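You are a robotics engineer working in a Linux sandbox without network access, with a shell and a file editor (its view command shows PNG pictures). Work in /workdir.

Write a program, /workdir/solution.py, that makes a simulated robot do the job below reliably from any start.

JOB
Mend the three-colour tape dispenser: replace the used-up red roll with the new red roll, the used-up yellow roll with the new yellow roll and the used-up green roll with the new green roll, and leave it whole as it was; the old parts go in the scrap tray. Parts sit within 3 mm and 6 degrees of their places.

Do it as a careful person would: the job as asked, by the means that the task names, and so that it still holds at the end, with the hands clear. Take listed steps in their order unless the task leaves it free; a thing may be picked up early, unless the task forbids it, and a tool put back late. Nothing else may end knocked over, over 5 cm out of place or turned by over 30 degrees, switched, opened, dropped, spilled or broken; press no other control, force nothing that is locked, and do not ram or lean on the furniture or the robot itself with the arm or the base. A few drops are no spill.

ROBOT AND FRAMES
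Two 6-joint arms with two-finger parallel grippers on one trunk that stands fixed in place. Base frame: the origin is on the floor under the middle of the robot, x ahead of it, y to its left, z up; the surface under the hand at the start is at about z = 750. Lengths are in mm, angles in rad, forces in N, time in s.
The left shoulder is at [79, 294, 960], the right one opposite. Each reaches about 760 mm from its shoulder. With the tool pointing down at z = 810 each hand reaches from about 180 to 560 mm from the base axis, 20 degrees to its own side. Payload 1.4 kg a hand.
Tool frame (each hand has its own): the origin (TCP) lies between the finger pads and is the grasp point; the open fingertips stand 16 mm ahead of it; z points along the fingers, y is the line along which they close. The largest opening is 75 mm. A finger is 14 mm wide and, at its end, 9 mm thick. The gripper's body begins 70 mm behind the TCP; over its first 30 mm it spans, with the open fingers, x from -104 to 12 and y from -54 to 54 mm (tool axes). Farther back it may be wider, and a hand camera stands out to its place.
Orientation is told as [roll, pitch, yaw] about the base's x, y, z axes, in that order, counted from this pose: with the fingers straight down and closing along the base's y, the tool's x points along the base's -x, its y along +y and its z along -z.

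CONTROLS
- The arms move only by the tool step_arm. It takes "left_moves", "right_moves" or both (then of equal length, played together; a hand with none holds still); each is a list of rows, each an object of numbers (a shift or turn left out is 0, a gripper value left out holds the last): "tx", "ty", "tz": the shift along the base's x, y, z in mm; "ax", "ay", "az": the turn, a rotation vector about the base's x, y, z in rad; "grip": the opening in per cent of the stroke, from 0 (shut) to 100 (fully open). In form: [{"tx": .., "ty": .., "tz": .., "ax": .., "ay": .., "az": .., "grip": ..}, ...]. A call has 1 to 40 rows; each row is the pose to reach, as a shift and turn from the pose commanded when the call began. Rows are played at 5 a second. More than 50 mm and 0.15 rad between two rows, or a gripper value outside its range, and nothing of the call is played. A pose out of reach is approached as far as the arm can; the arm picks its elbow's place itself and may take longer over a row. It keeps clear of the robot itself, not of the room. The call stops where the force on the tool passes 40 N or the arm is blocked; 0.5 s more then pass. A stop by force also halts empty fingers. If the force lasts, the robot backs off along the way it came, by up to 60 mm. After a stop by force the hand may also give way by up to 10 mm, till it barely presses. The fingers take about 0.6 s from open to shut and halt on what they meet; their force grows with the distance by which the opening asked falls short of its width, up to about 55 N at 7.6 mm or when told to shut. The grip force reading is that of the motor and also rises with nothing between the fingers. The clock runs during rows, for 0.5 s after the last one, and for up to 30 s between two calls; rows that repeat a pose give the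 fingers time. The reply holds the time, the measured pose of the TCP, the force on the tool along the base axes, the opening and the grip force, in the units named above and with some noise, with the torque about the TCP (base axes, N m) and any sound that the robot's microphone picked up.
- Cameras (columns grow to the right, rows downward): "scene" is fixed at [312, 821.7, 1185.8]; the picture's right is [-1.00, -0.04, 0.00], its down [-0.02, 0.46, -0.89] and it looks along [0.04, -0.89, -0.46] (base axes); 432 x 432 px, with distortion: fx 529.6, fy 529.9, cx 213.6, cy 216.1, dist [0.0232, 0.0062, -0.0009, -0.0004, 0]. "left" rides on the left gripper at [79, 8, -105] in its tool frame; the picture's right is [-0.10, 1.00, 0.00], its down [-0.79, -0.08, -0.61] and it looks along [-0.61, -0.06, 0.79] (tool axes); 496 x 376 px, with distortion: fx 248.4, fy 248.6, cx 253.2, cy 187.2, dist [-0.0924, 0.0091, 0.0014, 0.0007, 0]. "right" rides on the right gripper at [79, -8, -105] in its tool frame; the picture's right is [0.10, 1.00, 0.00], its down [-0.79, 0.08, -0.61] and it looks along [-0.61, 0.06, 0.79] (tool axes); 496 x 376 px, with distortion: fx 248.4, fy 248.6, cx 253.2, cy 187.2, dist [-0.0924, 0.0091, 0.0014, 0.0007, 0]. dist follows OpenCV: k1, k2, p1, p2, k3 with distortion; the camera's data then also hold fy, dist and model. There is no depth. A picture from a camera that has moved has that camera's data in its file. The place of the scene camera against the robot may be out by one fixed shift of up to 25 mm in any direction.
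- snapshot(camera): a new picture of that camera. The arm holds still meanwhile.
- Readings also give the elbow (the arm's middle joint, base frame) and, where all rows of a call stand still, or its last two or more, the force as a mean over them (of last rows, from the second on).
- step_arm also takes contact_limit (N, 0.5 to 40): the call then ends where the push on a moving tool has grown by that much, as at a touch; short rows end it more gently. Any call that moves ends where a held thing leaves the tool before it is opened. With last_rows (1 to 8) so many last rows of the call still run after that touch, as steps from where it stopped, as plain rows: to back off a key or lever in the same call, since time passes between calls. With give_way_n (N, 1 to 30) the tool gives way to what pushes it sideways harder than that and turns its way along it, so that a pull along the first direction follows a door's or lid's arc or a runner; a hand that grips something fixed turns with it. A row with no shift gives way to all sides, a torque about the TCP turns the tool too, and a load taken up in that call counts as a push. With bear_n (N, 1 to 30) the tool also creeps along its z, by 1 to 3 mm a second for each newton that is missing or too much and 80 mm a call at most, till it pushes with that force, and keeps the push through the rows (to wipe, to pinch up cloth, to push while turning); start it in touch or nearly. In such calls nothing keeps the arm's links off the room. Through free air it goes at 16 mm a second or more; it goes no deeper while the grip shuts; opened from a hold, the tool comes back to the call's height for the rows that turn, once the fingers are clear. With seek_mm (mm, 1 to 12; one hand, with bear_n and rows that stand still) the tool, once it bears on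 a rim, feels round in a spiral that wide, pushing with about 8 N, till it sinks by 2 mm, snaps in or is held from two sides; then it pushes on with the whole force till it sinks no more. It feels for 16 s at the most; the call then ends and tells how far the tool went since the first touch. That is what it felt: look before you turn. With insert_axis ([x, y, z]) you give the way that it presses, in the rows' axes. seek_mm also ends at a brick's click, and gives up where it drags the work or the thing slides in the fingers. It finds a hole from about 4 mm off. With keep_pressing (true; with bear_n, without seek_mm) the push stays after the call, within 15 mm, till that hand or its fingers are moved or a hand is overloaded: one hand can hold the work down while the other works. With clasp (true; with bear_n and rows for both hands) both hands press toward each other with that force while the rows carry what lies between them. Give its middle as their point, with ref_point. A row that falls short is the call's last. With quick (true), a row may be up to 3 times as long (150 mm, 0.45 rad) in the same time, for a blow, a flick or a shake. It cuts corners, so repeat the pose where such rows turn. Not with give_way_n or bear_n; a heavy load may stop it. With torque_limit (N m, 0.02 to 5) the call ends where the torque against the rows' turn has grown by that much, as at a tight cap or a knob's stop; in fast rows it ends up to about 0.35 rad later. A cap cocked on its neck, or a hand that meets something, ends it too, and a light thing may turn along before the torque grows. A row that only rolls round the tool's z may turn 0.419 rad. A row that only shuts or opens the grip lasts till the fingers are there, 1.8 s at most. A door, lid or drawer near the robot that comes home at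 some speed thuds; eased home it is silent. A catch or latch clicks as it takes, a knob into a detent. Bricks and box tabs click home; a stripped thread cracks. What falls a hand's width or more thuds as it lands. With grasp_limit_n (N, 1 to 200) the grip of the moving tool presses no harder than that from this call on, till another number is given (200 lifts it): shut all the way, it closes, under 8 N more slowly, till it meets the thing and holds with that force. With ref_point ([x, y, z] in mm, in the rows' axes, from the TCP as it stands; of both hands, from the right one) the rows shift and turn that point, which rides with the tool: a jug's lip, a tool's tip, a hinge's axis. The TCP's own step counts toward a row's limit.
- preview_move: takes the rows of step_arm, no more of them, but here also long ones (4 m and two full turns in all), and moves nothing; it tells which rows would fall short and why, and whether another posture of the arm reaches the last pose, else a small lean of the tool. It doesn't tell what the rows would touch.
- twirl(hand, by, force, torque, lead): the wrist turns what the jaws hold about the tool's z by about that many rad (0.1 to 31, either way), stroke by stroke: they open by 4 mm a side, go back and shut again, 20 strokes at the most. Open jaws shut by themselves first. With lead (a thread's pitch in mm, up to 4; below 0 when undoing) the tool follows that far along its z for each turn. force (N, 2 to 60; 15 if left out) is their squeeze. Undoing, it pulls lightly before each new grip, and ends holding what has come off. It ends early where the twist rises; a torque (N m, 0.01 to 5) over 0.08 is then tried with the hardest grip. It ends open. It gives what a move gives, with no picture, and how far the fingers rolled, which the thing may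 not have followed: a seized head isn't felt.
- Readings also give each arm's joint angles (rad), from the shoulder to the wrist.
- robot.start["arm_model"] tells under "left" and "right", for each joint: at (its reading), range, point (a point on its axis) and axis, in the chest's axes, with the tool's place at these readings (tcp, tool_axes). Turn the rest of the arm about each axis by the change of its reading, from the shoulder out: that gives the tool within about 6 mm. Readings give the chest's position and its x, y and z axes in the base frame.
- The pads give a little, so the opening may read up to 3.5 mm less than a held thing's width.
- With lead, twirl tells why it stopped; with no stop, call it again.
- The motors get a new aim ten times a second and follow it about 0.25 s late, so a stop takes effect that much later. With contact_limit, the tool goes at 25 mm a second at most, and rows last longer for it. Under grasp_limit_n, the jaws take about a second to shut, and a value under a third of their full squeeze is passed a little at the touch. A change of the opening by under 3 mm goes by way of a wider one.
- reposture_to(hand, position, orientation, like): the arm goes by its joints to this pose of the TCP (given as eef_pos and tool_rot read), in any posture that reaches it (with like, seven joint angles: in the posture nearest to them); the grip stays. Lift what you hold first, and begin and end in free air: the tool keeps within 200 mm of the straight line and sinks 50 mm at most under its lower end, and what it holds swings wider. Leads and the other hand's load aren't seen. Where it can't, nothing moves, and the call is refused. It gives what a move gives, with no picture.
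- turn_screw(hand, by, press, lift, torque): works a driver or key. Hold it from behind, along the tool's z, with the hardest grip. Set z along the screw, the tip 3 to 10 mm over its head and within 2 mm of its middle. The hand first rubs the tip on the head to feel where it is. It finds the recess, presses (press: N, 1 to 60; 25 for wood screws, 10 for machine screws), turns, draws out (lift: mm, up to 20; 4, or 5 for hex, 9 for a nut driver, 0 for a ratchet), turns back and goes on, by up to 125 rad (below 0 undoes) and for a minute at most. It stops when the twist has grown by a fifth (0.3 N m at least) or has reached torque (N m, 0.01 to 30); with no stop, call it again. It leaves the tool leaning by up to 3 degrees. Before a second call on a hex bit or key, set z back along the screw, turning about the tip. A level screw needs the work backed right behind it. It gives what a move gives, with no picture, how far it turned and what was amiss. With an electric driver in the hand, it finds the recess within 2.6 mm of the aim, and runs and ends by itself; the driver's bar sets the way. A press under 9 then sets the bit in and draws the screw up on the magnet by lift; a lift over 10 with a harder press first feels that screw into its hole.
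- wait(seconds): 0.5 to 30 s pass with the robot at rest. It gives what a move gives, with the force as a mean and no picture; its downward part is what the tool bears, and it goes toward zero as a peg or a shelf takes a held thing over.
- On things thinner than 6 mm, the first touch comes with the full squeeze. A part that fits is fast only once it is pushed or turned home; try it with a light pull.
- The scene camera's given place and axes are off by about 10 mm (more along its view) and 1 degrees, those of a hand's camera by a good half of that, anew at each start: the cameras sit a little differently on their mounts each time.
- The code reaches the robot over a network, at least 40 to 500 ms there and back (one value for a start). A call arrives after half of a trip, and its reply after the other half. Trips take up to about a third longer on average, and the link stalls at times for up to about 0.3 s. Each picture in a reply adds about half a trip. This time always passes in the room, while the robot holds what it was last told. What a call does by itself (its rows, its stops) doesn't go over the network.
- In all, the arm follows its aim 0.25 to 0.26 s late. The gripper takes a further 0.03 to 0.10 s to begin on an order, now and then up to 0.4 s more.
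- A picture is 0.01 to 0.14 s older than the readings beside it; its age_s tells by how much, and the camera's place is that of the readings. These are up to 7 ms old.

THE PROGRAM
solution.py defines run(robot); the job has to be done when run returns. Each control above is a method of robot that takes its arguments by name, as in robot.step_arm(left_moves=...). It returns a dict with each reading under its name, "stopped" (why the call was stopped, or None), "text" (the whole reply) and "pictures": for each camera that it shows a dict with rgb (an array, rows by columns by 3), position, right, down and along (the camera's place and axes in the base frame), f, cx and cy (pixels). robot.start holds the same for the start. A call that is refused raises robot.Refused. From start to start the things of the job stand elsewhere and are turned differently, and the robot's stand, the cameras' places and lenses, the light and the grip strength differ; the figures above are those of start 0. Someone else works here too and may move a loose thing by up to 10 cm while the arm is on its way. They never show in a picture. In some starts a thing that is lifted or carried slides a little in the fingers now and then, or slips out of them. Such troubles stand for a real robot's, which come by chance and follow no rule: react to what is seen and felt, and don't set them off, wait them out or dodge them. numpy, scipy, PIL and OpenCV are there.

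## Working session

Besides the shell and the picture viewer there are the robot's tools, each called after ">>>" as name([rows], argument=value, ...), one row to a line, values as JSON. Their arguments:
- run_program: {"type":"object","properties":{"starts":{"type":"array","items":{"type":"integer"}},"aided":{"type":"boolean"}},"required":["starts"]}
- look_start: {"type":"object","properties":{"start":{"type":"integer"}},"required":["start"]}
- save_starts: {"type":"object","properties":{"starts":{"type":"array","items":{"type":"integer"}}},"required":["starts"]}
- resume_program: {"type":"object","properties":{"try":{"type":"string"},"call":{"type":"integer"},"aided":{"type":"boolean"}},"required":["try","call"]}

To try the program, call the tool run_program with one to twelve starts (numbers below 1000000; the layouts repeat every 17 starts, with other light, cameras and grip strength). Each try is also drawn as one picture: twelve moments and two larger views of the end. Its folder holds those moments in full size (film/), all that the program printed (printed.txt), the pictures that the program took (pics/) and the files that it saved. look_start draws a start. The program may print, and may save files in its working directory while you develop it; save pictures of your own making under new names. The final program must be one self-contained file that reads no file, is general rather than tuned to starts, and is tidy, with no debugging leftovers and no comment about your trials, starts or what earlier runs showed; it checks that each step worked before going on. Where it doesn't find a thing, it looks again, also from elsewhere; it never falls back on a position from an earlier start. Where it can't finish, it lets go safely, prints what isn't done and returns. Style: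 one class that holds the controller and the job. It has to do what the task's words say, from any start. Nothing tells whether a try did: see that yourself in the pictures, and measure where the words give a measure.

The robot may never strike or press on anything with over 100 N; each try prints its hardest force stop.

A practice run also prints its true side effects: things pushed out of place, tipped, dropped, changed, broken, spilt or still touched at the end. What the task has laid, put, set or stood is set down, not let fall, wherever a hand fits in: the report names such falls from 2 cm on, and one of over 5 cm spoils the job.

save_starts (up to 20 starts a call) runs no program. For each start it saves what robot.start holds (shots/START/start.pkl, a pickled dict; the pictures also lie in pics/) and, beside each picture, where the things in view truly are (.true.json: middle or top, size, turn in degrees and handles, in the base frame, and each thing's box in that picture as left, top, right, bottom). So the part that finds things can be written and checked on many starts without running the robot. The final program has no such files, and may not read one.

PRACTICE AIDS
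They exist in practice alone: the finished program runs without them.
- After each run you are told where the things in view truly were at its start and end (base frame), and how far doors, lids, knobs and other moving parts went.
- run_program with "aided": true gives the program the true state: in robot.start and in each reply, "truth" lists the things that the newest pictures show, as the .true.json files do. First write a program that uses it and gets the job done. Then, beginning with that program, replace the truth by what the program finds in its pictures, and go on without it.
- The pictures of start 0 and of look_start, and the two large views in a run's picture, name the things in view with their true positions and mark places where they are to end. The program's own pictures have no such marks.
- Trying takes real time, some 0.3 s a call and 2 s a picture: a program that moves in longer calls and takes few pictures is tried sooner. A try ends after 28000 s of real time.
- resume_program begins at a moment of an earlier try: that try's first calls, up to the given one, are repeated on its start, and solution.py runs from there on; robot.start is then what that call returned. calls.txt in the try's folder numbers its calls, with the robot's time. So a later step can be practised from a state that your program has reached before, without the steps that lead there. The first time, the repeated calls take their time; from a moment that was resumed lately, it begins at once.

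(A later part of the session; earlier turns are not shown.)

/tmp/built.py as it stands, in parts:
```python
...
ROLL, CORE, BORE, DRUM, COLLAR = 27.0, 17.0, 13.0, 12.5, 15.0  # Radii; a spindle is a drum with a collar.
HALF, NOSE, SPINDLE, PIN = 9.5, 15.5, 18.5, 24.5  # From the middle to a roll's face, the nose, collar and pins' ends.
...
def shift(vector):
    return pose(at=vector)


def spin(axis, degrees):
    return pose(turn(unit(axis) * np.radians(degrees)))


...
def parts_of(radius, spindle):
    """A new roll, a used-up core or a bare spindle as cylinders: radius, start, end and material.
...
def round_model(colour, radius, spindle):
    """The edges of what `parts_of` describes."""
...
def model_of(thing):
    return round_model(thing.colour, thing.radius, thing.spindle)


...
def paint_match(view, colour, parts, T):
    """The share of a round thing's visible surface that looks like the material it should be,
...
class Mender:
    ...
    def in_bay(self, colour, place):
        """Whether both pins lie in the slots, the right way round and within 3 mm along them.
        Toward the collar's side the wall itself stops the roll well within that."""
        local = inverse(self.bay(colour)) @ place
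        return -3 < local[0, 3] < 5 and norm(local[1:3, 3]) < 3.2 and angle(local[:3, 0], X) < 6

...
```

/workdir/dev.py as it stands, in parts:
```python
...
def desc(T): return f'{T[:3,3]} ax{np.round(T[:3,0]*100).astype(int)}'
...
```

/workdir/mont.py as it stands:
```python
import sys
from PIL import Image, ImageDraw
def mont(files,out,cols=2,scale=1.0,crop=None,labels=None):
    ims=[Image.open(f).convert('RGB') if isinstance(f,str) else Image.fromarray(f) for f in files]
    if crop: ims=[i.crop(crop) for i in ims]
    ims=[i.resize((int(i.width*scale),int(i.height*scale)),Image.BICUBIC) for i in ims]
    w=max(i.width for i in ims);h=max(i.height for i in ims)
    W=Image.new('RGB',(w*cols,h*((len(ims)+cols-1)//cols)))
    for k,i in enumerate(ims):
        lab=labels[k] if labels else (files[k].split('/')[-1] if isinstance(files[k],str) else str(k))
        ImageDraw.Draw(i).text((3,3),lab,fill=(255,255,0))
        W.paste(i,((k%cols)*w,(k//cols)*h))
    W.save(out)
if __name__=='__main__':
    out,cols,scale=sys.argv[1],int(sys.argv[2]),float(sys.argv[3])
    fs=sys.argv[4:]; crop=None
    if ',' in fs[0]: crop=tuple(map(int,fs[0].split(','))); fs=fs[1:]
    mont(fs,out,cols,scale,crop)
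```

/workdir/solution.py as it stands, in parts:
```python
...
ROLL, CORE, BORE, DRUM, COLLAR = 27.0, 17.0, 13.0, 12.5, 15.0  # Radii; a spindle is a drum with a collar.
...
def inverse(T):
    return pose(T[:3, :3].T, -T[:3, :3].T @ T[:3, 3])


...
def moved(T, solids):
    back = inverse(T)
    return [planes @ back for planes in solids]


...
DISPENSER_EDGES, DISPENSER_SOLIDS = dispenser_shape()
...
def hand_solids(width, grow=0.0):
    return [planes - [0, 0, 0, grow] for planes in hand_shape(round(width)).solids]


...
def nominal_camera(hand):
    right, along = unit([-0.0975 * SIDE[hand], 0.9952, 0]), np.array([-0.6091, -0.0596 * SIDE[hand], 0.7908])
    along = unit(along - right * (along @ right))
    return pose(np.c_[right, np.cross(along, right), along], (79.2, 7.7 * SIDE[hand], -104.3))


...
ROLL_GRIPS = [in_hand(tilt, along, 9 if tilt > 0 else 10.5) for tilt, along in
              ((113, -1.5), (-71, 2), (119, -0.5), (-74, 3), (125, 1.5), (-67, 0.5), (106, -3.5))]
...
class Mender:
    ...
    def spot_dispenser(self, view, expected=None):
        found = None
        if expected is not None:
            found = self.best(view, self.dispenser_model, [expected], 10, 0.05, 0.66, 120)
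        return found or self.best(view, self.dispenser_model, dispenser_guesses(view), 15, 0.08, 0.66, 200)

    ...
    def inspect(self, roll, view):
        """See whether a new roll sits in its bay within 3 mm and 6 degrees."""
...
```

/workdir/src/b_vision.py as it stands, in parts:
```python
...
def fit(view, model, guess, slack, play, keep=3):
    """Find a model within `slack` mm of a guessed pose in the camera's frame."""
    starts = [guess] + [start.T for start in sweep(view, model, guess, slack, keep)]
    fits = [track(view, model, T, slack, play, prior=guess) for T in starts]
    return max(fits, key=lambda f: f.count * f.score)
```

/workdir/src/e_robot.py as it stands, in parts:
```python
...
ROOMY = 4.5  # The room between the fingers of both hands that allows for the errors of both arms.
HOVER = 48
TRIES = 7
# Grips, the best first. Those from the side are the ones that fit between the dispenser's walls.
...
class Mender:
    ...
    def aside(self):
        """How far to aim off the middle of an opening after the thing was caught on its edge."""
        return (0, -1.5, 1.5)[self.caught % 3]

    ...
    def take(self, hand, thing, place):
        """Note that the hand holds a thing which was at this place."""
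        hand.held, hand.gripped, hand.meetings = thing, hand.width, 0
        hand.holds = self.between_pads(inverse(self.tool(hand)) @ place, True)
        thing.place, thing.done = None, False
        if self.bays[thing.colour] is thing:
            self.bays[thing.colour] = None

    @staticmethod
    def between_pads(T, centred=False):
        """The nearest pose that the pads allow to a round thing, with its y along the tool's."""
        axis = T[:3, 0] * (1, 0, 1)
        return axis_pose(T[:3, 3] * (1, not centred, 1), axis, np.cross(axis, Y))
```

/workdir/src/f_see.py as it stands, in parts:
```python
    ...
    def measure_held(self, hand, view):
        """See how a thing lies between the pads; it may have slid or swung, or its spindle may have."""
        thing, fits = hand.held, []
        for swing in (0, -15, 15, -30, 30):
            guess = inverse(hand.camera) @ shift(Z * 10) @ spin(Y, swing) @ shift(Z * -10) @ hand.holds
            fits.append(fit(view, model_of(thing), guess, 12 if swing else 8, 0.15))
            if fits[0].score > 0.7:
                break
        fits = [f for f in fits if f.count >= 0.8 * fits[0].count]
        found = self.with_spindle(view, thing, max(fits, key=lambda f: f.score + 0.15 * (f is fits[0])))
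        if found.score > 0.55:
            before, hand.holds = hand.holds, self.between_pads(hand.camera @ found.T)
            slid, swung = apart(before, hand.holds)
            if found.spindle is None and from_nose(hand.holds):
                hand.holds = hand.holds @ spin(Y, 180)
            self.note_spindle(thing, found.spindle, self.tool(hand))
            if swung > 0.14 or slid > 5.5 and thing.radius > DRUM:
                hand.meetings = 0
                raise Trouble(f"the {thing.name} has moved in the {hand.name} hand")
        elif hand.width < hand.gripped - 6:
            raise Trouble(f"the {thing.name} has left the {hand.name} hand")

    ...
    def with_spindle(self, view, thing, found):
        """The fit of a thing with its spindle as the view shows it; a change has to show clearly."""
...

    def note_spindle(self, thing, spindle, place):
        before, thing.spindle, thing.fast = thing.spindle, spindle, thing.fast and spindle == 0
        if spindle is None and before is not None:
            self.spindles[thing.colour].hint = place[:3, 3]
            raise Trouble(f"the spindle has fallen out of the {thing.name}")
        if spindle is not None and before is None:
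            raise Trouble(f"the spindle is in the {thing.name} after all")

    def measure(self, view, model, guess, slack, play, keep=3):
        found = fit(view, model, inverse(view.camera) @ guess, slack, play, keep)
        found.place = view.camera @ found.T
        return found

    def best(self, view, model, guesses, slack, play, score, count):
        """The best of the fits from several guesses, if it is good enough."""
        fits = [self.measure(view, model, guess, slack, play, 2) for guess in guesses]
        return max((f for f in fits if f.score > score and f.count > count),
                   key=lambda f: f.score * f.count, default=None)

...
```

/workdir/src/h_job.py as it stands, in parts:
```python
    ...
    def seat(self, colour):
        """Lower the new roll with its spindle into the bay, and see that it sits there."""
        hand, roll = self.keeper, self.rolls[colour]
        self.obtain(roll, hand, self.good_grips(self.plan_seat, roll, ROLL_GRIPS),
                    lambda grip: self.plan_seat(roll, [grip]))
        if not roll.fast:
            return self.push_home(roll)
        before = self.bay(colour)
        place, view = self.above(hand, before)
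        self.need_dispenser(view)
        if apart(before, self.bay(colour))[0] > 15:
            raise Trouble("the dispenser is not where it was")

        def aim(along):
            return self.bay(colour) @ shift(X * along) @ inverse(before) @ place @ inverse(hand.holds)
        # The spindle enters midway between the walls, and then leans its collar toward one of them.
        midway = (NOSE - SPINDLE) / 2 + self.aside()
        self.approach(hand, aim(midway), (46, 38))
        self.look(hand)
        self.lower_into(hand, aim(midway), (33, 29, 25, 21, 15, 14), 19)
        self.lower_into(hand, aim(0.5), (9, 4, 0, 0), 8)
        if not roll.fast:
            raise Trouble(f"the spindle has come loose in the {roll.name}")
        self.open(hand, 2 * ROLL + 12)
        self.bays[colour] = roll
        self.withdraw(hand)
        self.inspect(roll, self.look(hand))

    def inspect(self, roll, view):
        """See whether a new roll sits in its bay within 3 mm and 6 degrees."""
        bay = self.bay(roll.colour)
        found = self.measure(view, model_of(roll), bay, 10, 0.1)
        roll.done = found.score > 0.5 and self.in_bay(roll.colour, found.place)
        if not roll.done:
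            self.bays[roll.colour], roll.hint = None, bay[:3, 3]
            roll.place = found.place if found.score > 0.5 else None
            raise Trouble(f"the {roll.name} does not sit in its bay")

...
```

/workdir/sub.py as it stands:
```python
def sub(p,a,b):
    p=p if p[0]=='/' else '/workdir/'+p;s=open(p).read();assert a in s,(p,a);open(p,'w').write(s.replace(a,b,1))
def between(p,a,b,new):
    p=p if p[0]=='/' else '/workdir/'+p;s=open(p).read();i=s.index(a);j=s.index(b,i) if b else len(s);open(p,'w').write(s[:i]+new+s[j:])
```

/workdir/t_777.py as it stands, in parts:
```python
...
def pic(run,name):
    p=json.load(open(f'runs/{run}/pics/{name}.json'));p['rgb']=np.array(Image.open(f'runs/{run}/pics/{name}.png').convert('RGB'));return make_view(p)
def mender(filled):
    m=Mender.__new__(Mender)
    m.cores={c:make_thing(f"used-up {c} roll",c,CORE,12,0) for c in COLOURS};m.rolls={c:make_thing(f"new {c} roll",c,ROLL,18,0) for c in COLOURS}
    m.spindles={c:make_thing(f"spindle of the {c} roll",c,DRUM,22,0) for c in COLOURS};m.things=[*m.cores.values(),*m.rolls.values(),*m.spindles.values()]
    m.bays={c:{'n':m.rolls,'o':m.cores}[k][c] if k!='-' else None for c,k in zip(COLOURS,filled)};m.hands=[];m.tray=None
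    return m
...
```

```bash
cd /workdir && cat runs/041_start252/printed.txt runs/043_start777777/printed.txt; ls runs/041_start252/pics | grep png | tr '\n' ' '; echo; ls runs/043_start777777/pics | grep png | tr '\n' ' '
```

```text
the new yellow roll does not sit in its bay
The dispenser is mended.
the new yellow roll does not sit in its bay
the spindle has come loose in the new yellow roll
the left hand does not see the new yellow roll
the left hand does not see the new yellow roll
the spindle in the new yellow roll is out of reach
the new yellow roll is out of the right hand's reach
The dispenser is mended.
000_left.png 000_right.png 000_scene.png 004_right.png 006_right.png 010_right.png 014_right.png 017_right.png 021_left.png 024_left.png 026_left.png 029_left.png 031_left.png 034_left.png 042_left.png 046_left.png 049_right.png 052_right.png 071_left.png 075_left.png 083_left.png 087_right.png 090_right.png 103_right.png 111_right.png 113_right.png 116_left.png 119_left.png 129_left.png 133_right.png 136_right.png 144_left.png 149_left.png 152_left.png 166_left.png 170_right.png 179_right.png 182_right.png 192_left.png 200_left.png 202_left.png 205_right.png 208_right.png 223_left.png 226_left.png 234_left.png 237_right.png 240_right.png 252_right.png 259_right.png 262_right.png 264_left.png 267_left.png 276_left.png 279_right.png 282_right.png 290_left.png 293_left.png 297_left.png 312_left.png 318_left.png 329_left.png 331_left.png 334_left.png 348_left.png 351_right.png 353_right.png 364_right.png 367_right.png 375_right.png 386_right.png 388_right.png 390_left.png 393_left.png 403_right.png 407_right.png 414_right.png 419_left.png 422_left.png 433_left.png 440_left.png 443_left.png 445_right.png 448_right.png 456_right.png 458_left.png 461_left.png 470_right.png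 473_right.png 476_right.png 489_right.png 
000_left.png 000_right.png 000_scene.png 004_right.png 007_right.png 009_right.png 012_right.png 014_right.png 017_left.png 019_left.png 022_left.png 024_left.png 027_left.png 030_left.png 032_left.png 034_left.png 037_left.png 041_right.png 045_left.png 049_right.png 053_left.png 057_right.png 067_right.png 069_right.png 079_right.png 087_right.png 090_right.png 092_left.png 095_left.png 118_right.png 122_right.png 130_right.png 136_left.png 139_left.png 151_left.png 159_left.png 161_left.png 164_right.png 167_right.png 175_right.png 178_left.png 181_left.png 188_right.png 192_right.png 195_right.png 210_right.png 213_right.png 215_right.png 227_right.png 231_right.png 239_right.png 249_right.png 251_right.png 253_left.png 257_left.png 283_right.png 287_right.png 294_right.png 298_left.png 302_left.png 313_left.png 324_left.png 326_left.png 328_right.png 331_right.png 340_right.png 342_left.png 345_left.png 353_right.png 357_right.png 360_right.png 374_right.png 381_right.png 383_right.png 385_right.png 387_right.png 390_right.png 392_right.png 400_right.png 403_right.png 405_left.png 409_left.png 419_left.png 422_left.png 424_right.png 428_right.png 438_right.png 441_right.png 444_right.png 462_right.png 464_left.png 470_right.png 473_left.png 479_right.png 491_right.png 499_right.png 507_right.png 510_right.png 518_right.png 526_right.png 528_right.png 530_left.png 533_left.png 542_right.png 545_right.png 553_right.png 558_left.png 561_left.png 572_left.png 582_left.png 585_left.png 587_right.png 590_right.png 598_right.png 601_right.png 603_left.png 606_left.png 613_right.png 617_right.png 620_right.png 634_right.png 637_left.png 644_left.png 646_left.png 649_right.png 652_right.png 662_right.png 664_left.png 667_left.png 674_right.png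 677_right.png 680_right.png 695_right.png 
```

```bash
cd /workdir && python3 mont.py v/m.jpg 4 0.9 runs/041_start252/pics/{262,279,282,290,293,297}_*.png runs/043_start777777/pics/{360,374}_*.png >/dev/null; ls -la v/m.jpg
```

```text
-rw-r--r-- 1 agent agent 114060 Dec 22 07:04 v/m.jpg
```

View /workdir/v/m.jpg

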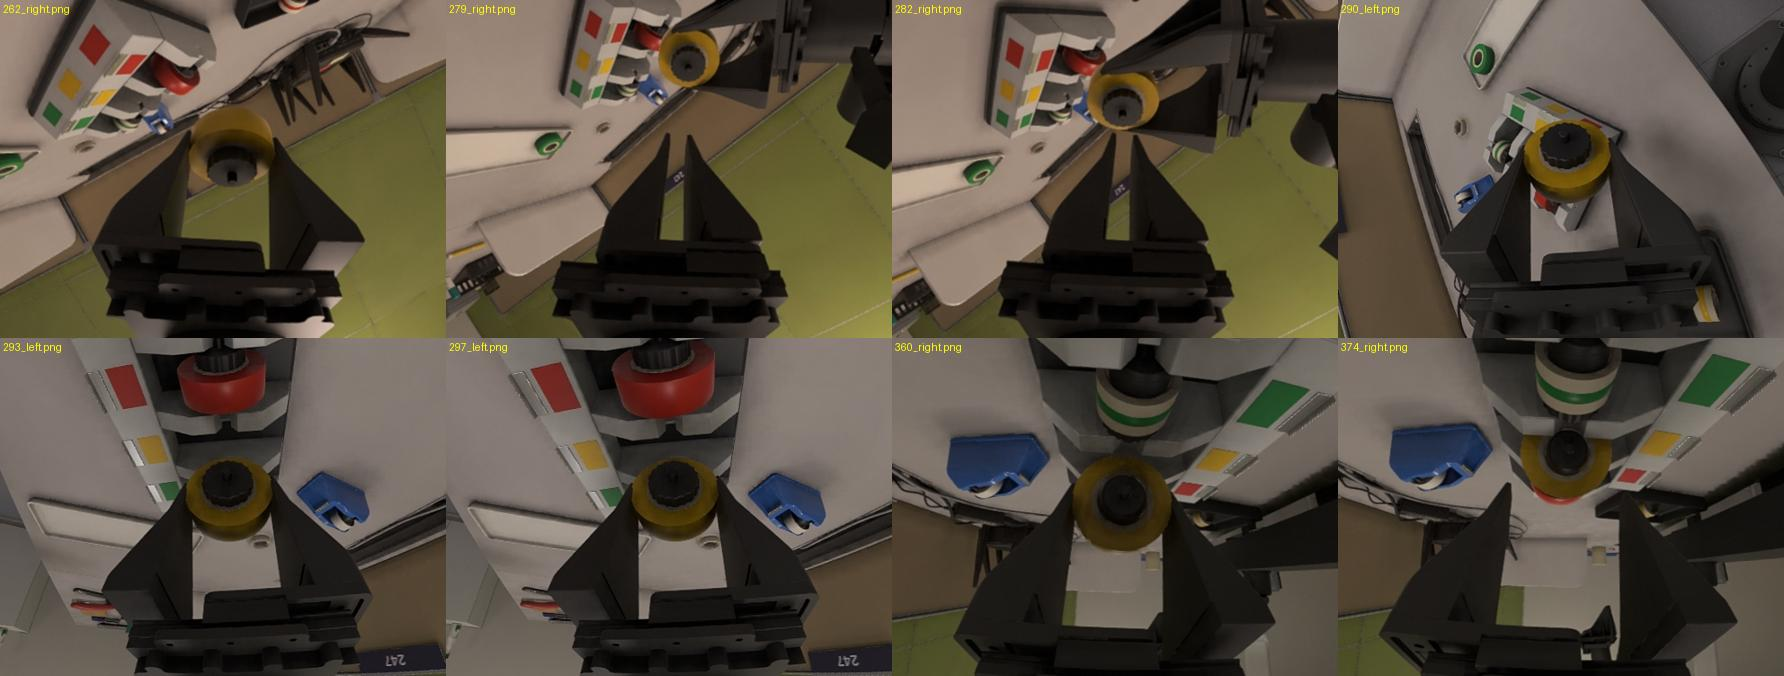

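```bash
cd /workdir && python3 - <<'E'
from sub import sub
sub('src/f_see.py','''        found = self.with_spindle(view, thing, max(fits, key=lambda f: f.score + 0.15 * (f is fits[0])))
        if found.score > 0.55:
''','''        found = self.with_spindle(view, thing, max(fits, key=lambda f: f.score + 0.15 * (f is fits[0])))
        if found.spindle == 0 and thing.radius > DRUM:
            found = self.right_way_round(view, thing, found)
        if found.score > 0.55:
''')
sub('src/f_see.py','''    def note_spindle(self, thing, spindle, place):
''','''    @staticmethod
    def right_way_round(view, thing, found):
        """The fit of a ring with its spindle at home, turned end for end if the view clearly shows that."""
        other = fit(view, round_model(thing.colour, thing.radius, 0), found.T @ spin(Y, 180), 8, 0.15)
        other.paint, _ = paint_match(view, thing.colour, parts_of(thing.radius, 0), other.T)
        other.spindle = 0
        return max(found, other, key=lambda f: (f.score * f.paint) ** 2 * f.count * (1.3 if f is found else 1))

    def note_spindle(self, thing, spindle, place):
''')
sub('src/h_job.py','''        """See whether a new roll sits in its bay within 3 mm and 6 degrees."""
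        bay = self.bay(roll.colour)
        found = self.measure(view, model_of(roll), bay, 10, 0.1)
        roll.done = found.score > 0.5 and self.in_bay(roll.colour, found.place)
        if not roll.done:
            self.bays[roll.colour], roll.hint = None, bay[:3, 3]
            roll.place = found.place if found.score > 0.5 else None
''','''        """See whether a new roll sits in its bay within 3 mm and 6 degrees; one end may rest on a wall."""
        bay = self.bay(roll.colour)
        found = self.measure(view, model_of(roll), bay, 10, 0.1)
        roll.done = found.score > 0.5 and self.in_bay(roll.colour, found.place)
        if not roll.done:
            on_wall = [bay @ shift(Z * 12) @ spin(Y, tilt) for tilt in (-24, 24)]
            found = self.best(view, model_of(roll), [bay, *on_wall], 10, 0.15, 0.5, 0)
            self.bays[roll.colour], roll.hint, roll.place = None, bay[:3, 3], found and found.place
''')
sub('src/h_job.py','''        midway = (NOSE - SPINDLE) / 2 + self.aside()
''','''        midway = (NOSE - SPINDLE) / 2 - NEARER * hand.holds[0, 0] + self.aside()
''')
sub('src/e_robot.py','''HOVER = 48
''','''NEARER = 0.6  # How much nearer to the hand's camera a held roll is than it looks.
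HOVER = 48
''')
E
cat src/[a-z]_*.py > /tmp/new_solution.py; awk 'length>120' /tmp/new_solution.py; cat src/b_vision.py | sed -n 60,145p
```

```text
    return points, pixels, normals * np.where((inside * normals).sum(1) < 0, -1, 1)[:, None], change


def edge_strength(step, change):
    return np.where(np.abs(change).sum(-1) > 0, (step * change).sum(-1), np.abs(step).mean(-1))


def search_edges(view, pixels, normals, change, reach):
    """The offsets and strengths of the four best edges along each normal."""
    offsets = np.arange(-reach - 1.5, reach + 1.51, 0.5)
    profile = 0
    for aside in (-1, 0, 1):
        at = (pixels + aside * normals[:, ::-1] * [-1, 1])[:, None] + normals[:, None] * offsets[:, None]
        profile += cv2.remap(view.image, at.astype(np.float32), None, cv2.INTER_LINEAR,
                             borderMode=cv2.BORDER_REPLICATE) / 3
    step = (profile[:, 4:] + profile[:, 3:-1] - profile[:, 1:-3] - profile[:, :-4]) / 2
    strength = edge_strength(step, change[:, None])
    a, b, c = strength[:, :-2], strength[:, 1:-1], strength[:, 2:]
    peaks = np.where((b > a) & (b >= c) & (b > 3), b, 0)
    places = offsets[3:-3] + np.clip(0.25 * (a - c) / np.minimum(a - 2 * b + c, -1e-6), -0.5, 0.5)
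    best = np.argsort(-peaks, 1)[:, :4]
    return np.take_along_axis(places, best, 1), np.take_along_axis(peaks, best, 1)


def track(view, model, start, slack, play, reaches=(5, 3, 2), prior=None):
    """Refine a pose (camera frame) that is known to about `slack` mm and `play` rad."""
    T, prior = start, start if prior is None else prior
    stiffness = np.diag(1 / np.repeat([slack, play], 3) ** 2)
    for reach in reaches:
        points, pixels, normals, change = visible_edges(view, model, T)
        if len(points) < 12:
            return Record(T=T, score=0.0, count=0)
        offsets, strength = search_edges(view, pixels, normals, change, reach)
        aims, rows = (pixels * normals).sum(1)[:, None] + offsets, np.arange(len(points))
        for k in range(6):
            sigma = max(0.5, 0.5 * reach * 0.75 ** k)
            placed = apply(T, points)
            pixels = project(view, placed)
            misses = aims - (pixels * normals).sum(1)[:, None]
            weights = np.minimum(strength / 25, 1) / (1 + (misses / sigma) ** 2) ** 2
            pick = weights.argmax(1)
            miss, weight = misses[rows, pick], weights[rows, pick] / (2 * sigma) ** 2
            G = np.stack([((project(view, placed + e / 20) - pixels) * normals).sum(1) * 20
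                          for e in np.eye(3)], 1)
            J = np.c_[G, np.cross(placed - T[:3, 3], G)]
            H = J.T @ (J * weight[:, None]) + stiffness
            step = np.linalg.solve(H, J.T @ (weight * miss) + stiffness @ difference(prior, T))
            T = pose(turn(step[3:]) @ T[:3, :3], T[:3, 3] + step[:3])
    good = (np.abs(miss) < 1) & (strength[rows, pick] > 5)
    return Record(T=T, score=good.mean(), count=good.sum(), spread=np.linalg.inv(H))


def sweep(view, model, T, slack, keep, rough=False):
    """The poses within `slack` mm at which the model's edges lie best on the picture's, with scores."""
    points, _, normals, change = visible_edges(view, model, T)
    if len(points) < 12:
        return []
    size = max(norm(T[:3, 3]), 50) / view.focal[0]
    step = max(1.5 * size, slack / (5 if rough else 12))
    shifts = lattice((0 if rough else slack, max(4 * step, slack / 3)), (slack, step), (slack, step))
    shifts = apply(axis_pose((0, 0, 0), T[:3, 3], Y), shifts)
    blur = 1.5 if step < 2 * size else 2.5
    if blur not in view.slopes:
        soft = cv2.GaussianBlur(view.image, (0, 0), blur) * blur / 3.2
        view.slopes[blur] = np.dstack([cv2.Sobel(soft, -1, 1, 0), cv2.Sobel(soft, -1, 0, 1)])
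    few = np.unique(np.linspace(0, len(points) - 1, 100).astype(int))
    pixels = np.rint(project(view, apply(T, points[few]) + shifts[:, None])).astype(int)
    pixels = np.clip(pixels, 0, np.array(view.image.shape[1::-1]) - 1)
    either = ~change[few].any(1)
    weights = normals[few, :, None] * np.where(either[:, None], LIGHT, change[few])[:, None]
    strength = np.einsum("spk,pk->sp", view.slopes[blur][pixels[..., 1], pixels[..., 0]], weights.reshape(-1, 6))
    scores = np.clip(np.where(either, abs(strength), strength) / 20, -0.3, 1).sum(1) / (len(few) + 20)
    found = []
    for _ in range(keep):
        best = scores.argmax()
        found.append(Record(T=shift(shifts[best]) @ T, score=scores[best]))
        scores[np.abs(pixels - pixels[best]).max((1, 2)) < 3 * blur] = -1
    return found


def fit(view, model, guess, slack, play, keep=3):
    """Find a model within `slack` mm of a guessed pose in the camera's frame."""
    starts = [guess] + [start.T for start in sweep(view, model, guess, slack, keep)]
    fits = [track(view, model, T, slack, play, prior=guess) for T in starts]
    return max(fits, key=lambda f: f.count * f.score)
```

```bash
cd /workdir && cat src/[a-z]_*.py > solution.py && python3 -m pyflakes solution.py; cat > t_new.py <<'E'
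from t_777 import *
for run,name,hand,D,filled in(('043_start777777','374_right','right',shift((382,-173,795))@spin(Z,82),'nno'),('041_start252','312_left','left',None,'nno')):
    v=pic(run,name);m=mender(filled);v.solids=moved(inverse(nominal_camera(hand)),hand_solids(66,1.0)[:3])
    f=(D is not None and m.best(v,m.dispenser_model,[D],25,.1,.6,100)) or m.spot_dispenser(v)
    if not f: print('no dispenser');continue
    v.solids+=moved(f.T,DISPENSER_SOLIDS);m.dispenser=f.place;roll=m.rolls['yellow']
    try: m.inspect(roll,v)
    except Trouble as e: print(e, roll.place is not None and desc(inverse(m.bay('yellow'))@roll.place))
for name in('360_right','400_right','403_right','424_right','428_right'):
    v=pic('043_start777777',name);m=mender('nno');v.solids=moved(inverse(nominal_camera('right')),hand_solids(52,1.0)[:3]);roll=m.rolls['yellow']
    for g in ROLL_GRIPS[:2]:
        f=max((fit(v,model_of(roll),inverse(nominal_camera('right'))@shift(Z*10)@spin(Y,s)@shift(-Z*10)@g,14,.2) for s in(0,-15,15,-30,30)),key=lambda f:f.score*f.count)
        f.paint,f.spindle=paint_match(v,'yellow',parts_of(ROLL,0),f.T)[0],0
        r=m.right_way_round(v,roll,f);print(name,'%.2f/%d %.2f'%(f.score,f.count,f.paint),desc(nominal_camera('right')@f.T),'kept' if r is f else 'FLIP %.2f/%d %.2f'%(r.score,r.count,r.paint))
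E
python3 t_new.py
```

```text
the new yellow roll does not sit in its bay [ 1.   1.  11.9] ax[ 91   0 -40]
no dispenser
360_right 0.92/142 0.95 [ 1.   0.5 -1.7] ax[-81   0  59] kept
360_right 0.75/116 0.93 [ 1.1  0.6 -1.9] ax[ 82  -1 -58] FLIP 0.92/141 0.95
400_right 0.65/106 0.95 [-0.6  0.6 -4.2] ax[-95  -1  30] kept
400_right 0.55/83 0.87 [-0.7  0.6 -4.1] ax[ 95   1 -30] FLIP 0.64/105 0.95
403_right 0.73/119 0.96 [-0.6  0.6 -4.4] ax[-96  -1  29] kept
403_right 0.64/97 0.87 [-0.8  0.6 -4.2] ax[ 96   1 -29] FLIP 0.71/117 0.96
424_right 0.17/28 0.31 [15.5  5.7  8.5] ax[-60   0  80] kept
424_right 0.18/24 0.13 [-5.1 -0.2 13.9] ax[ 99   2 -11] kept
428_right 0.50/88 0.83 [13.8  2.9 21.7] ax[-79   1  61] FLIP 0.75/121 0.93
428_right 0.75/122 0.93 [14.1  2.9 22. ] ax[ 82   0 -57] kept
python3.13: No module named pyflakes
```

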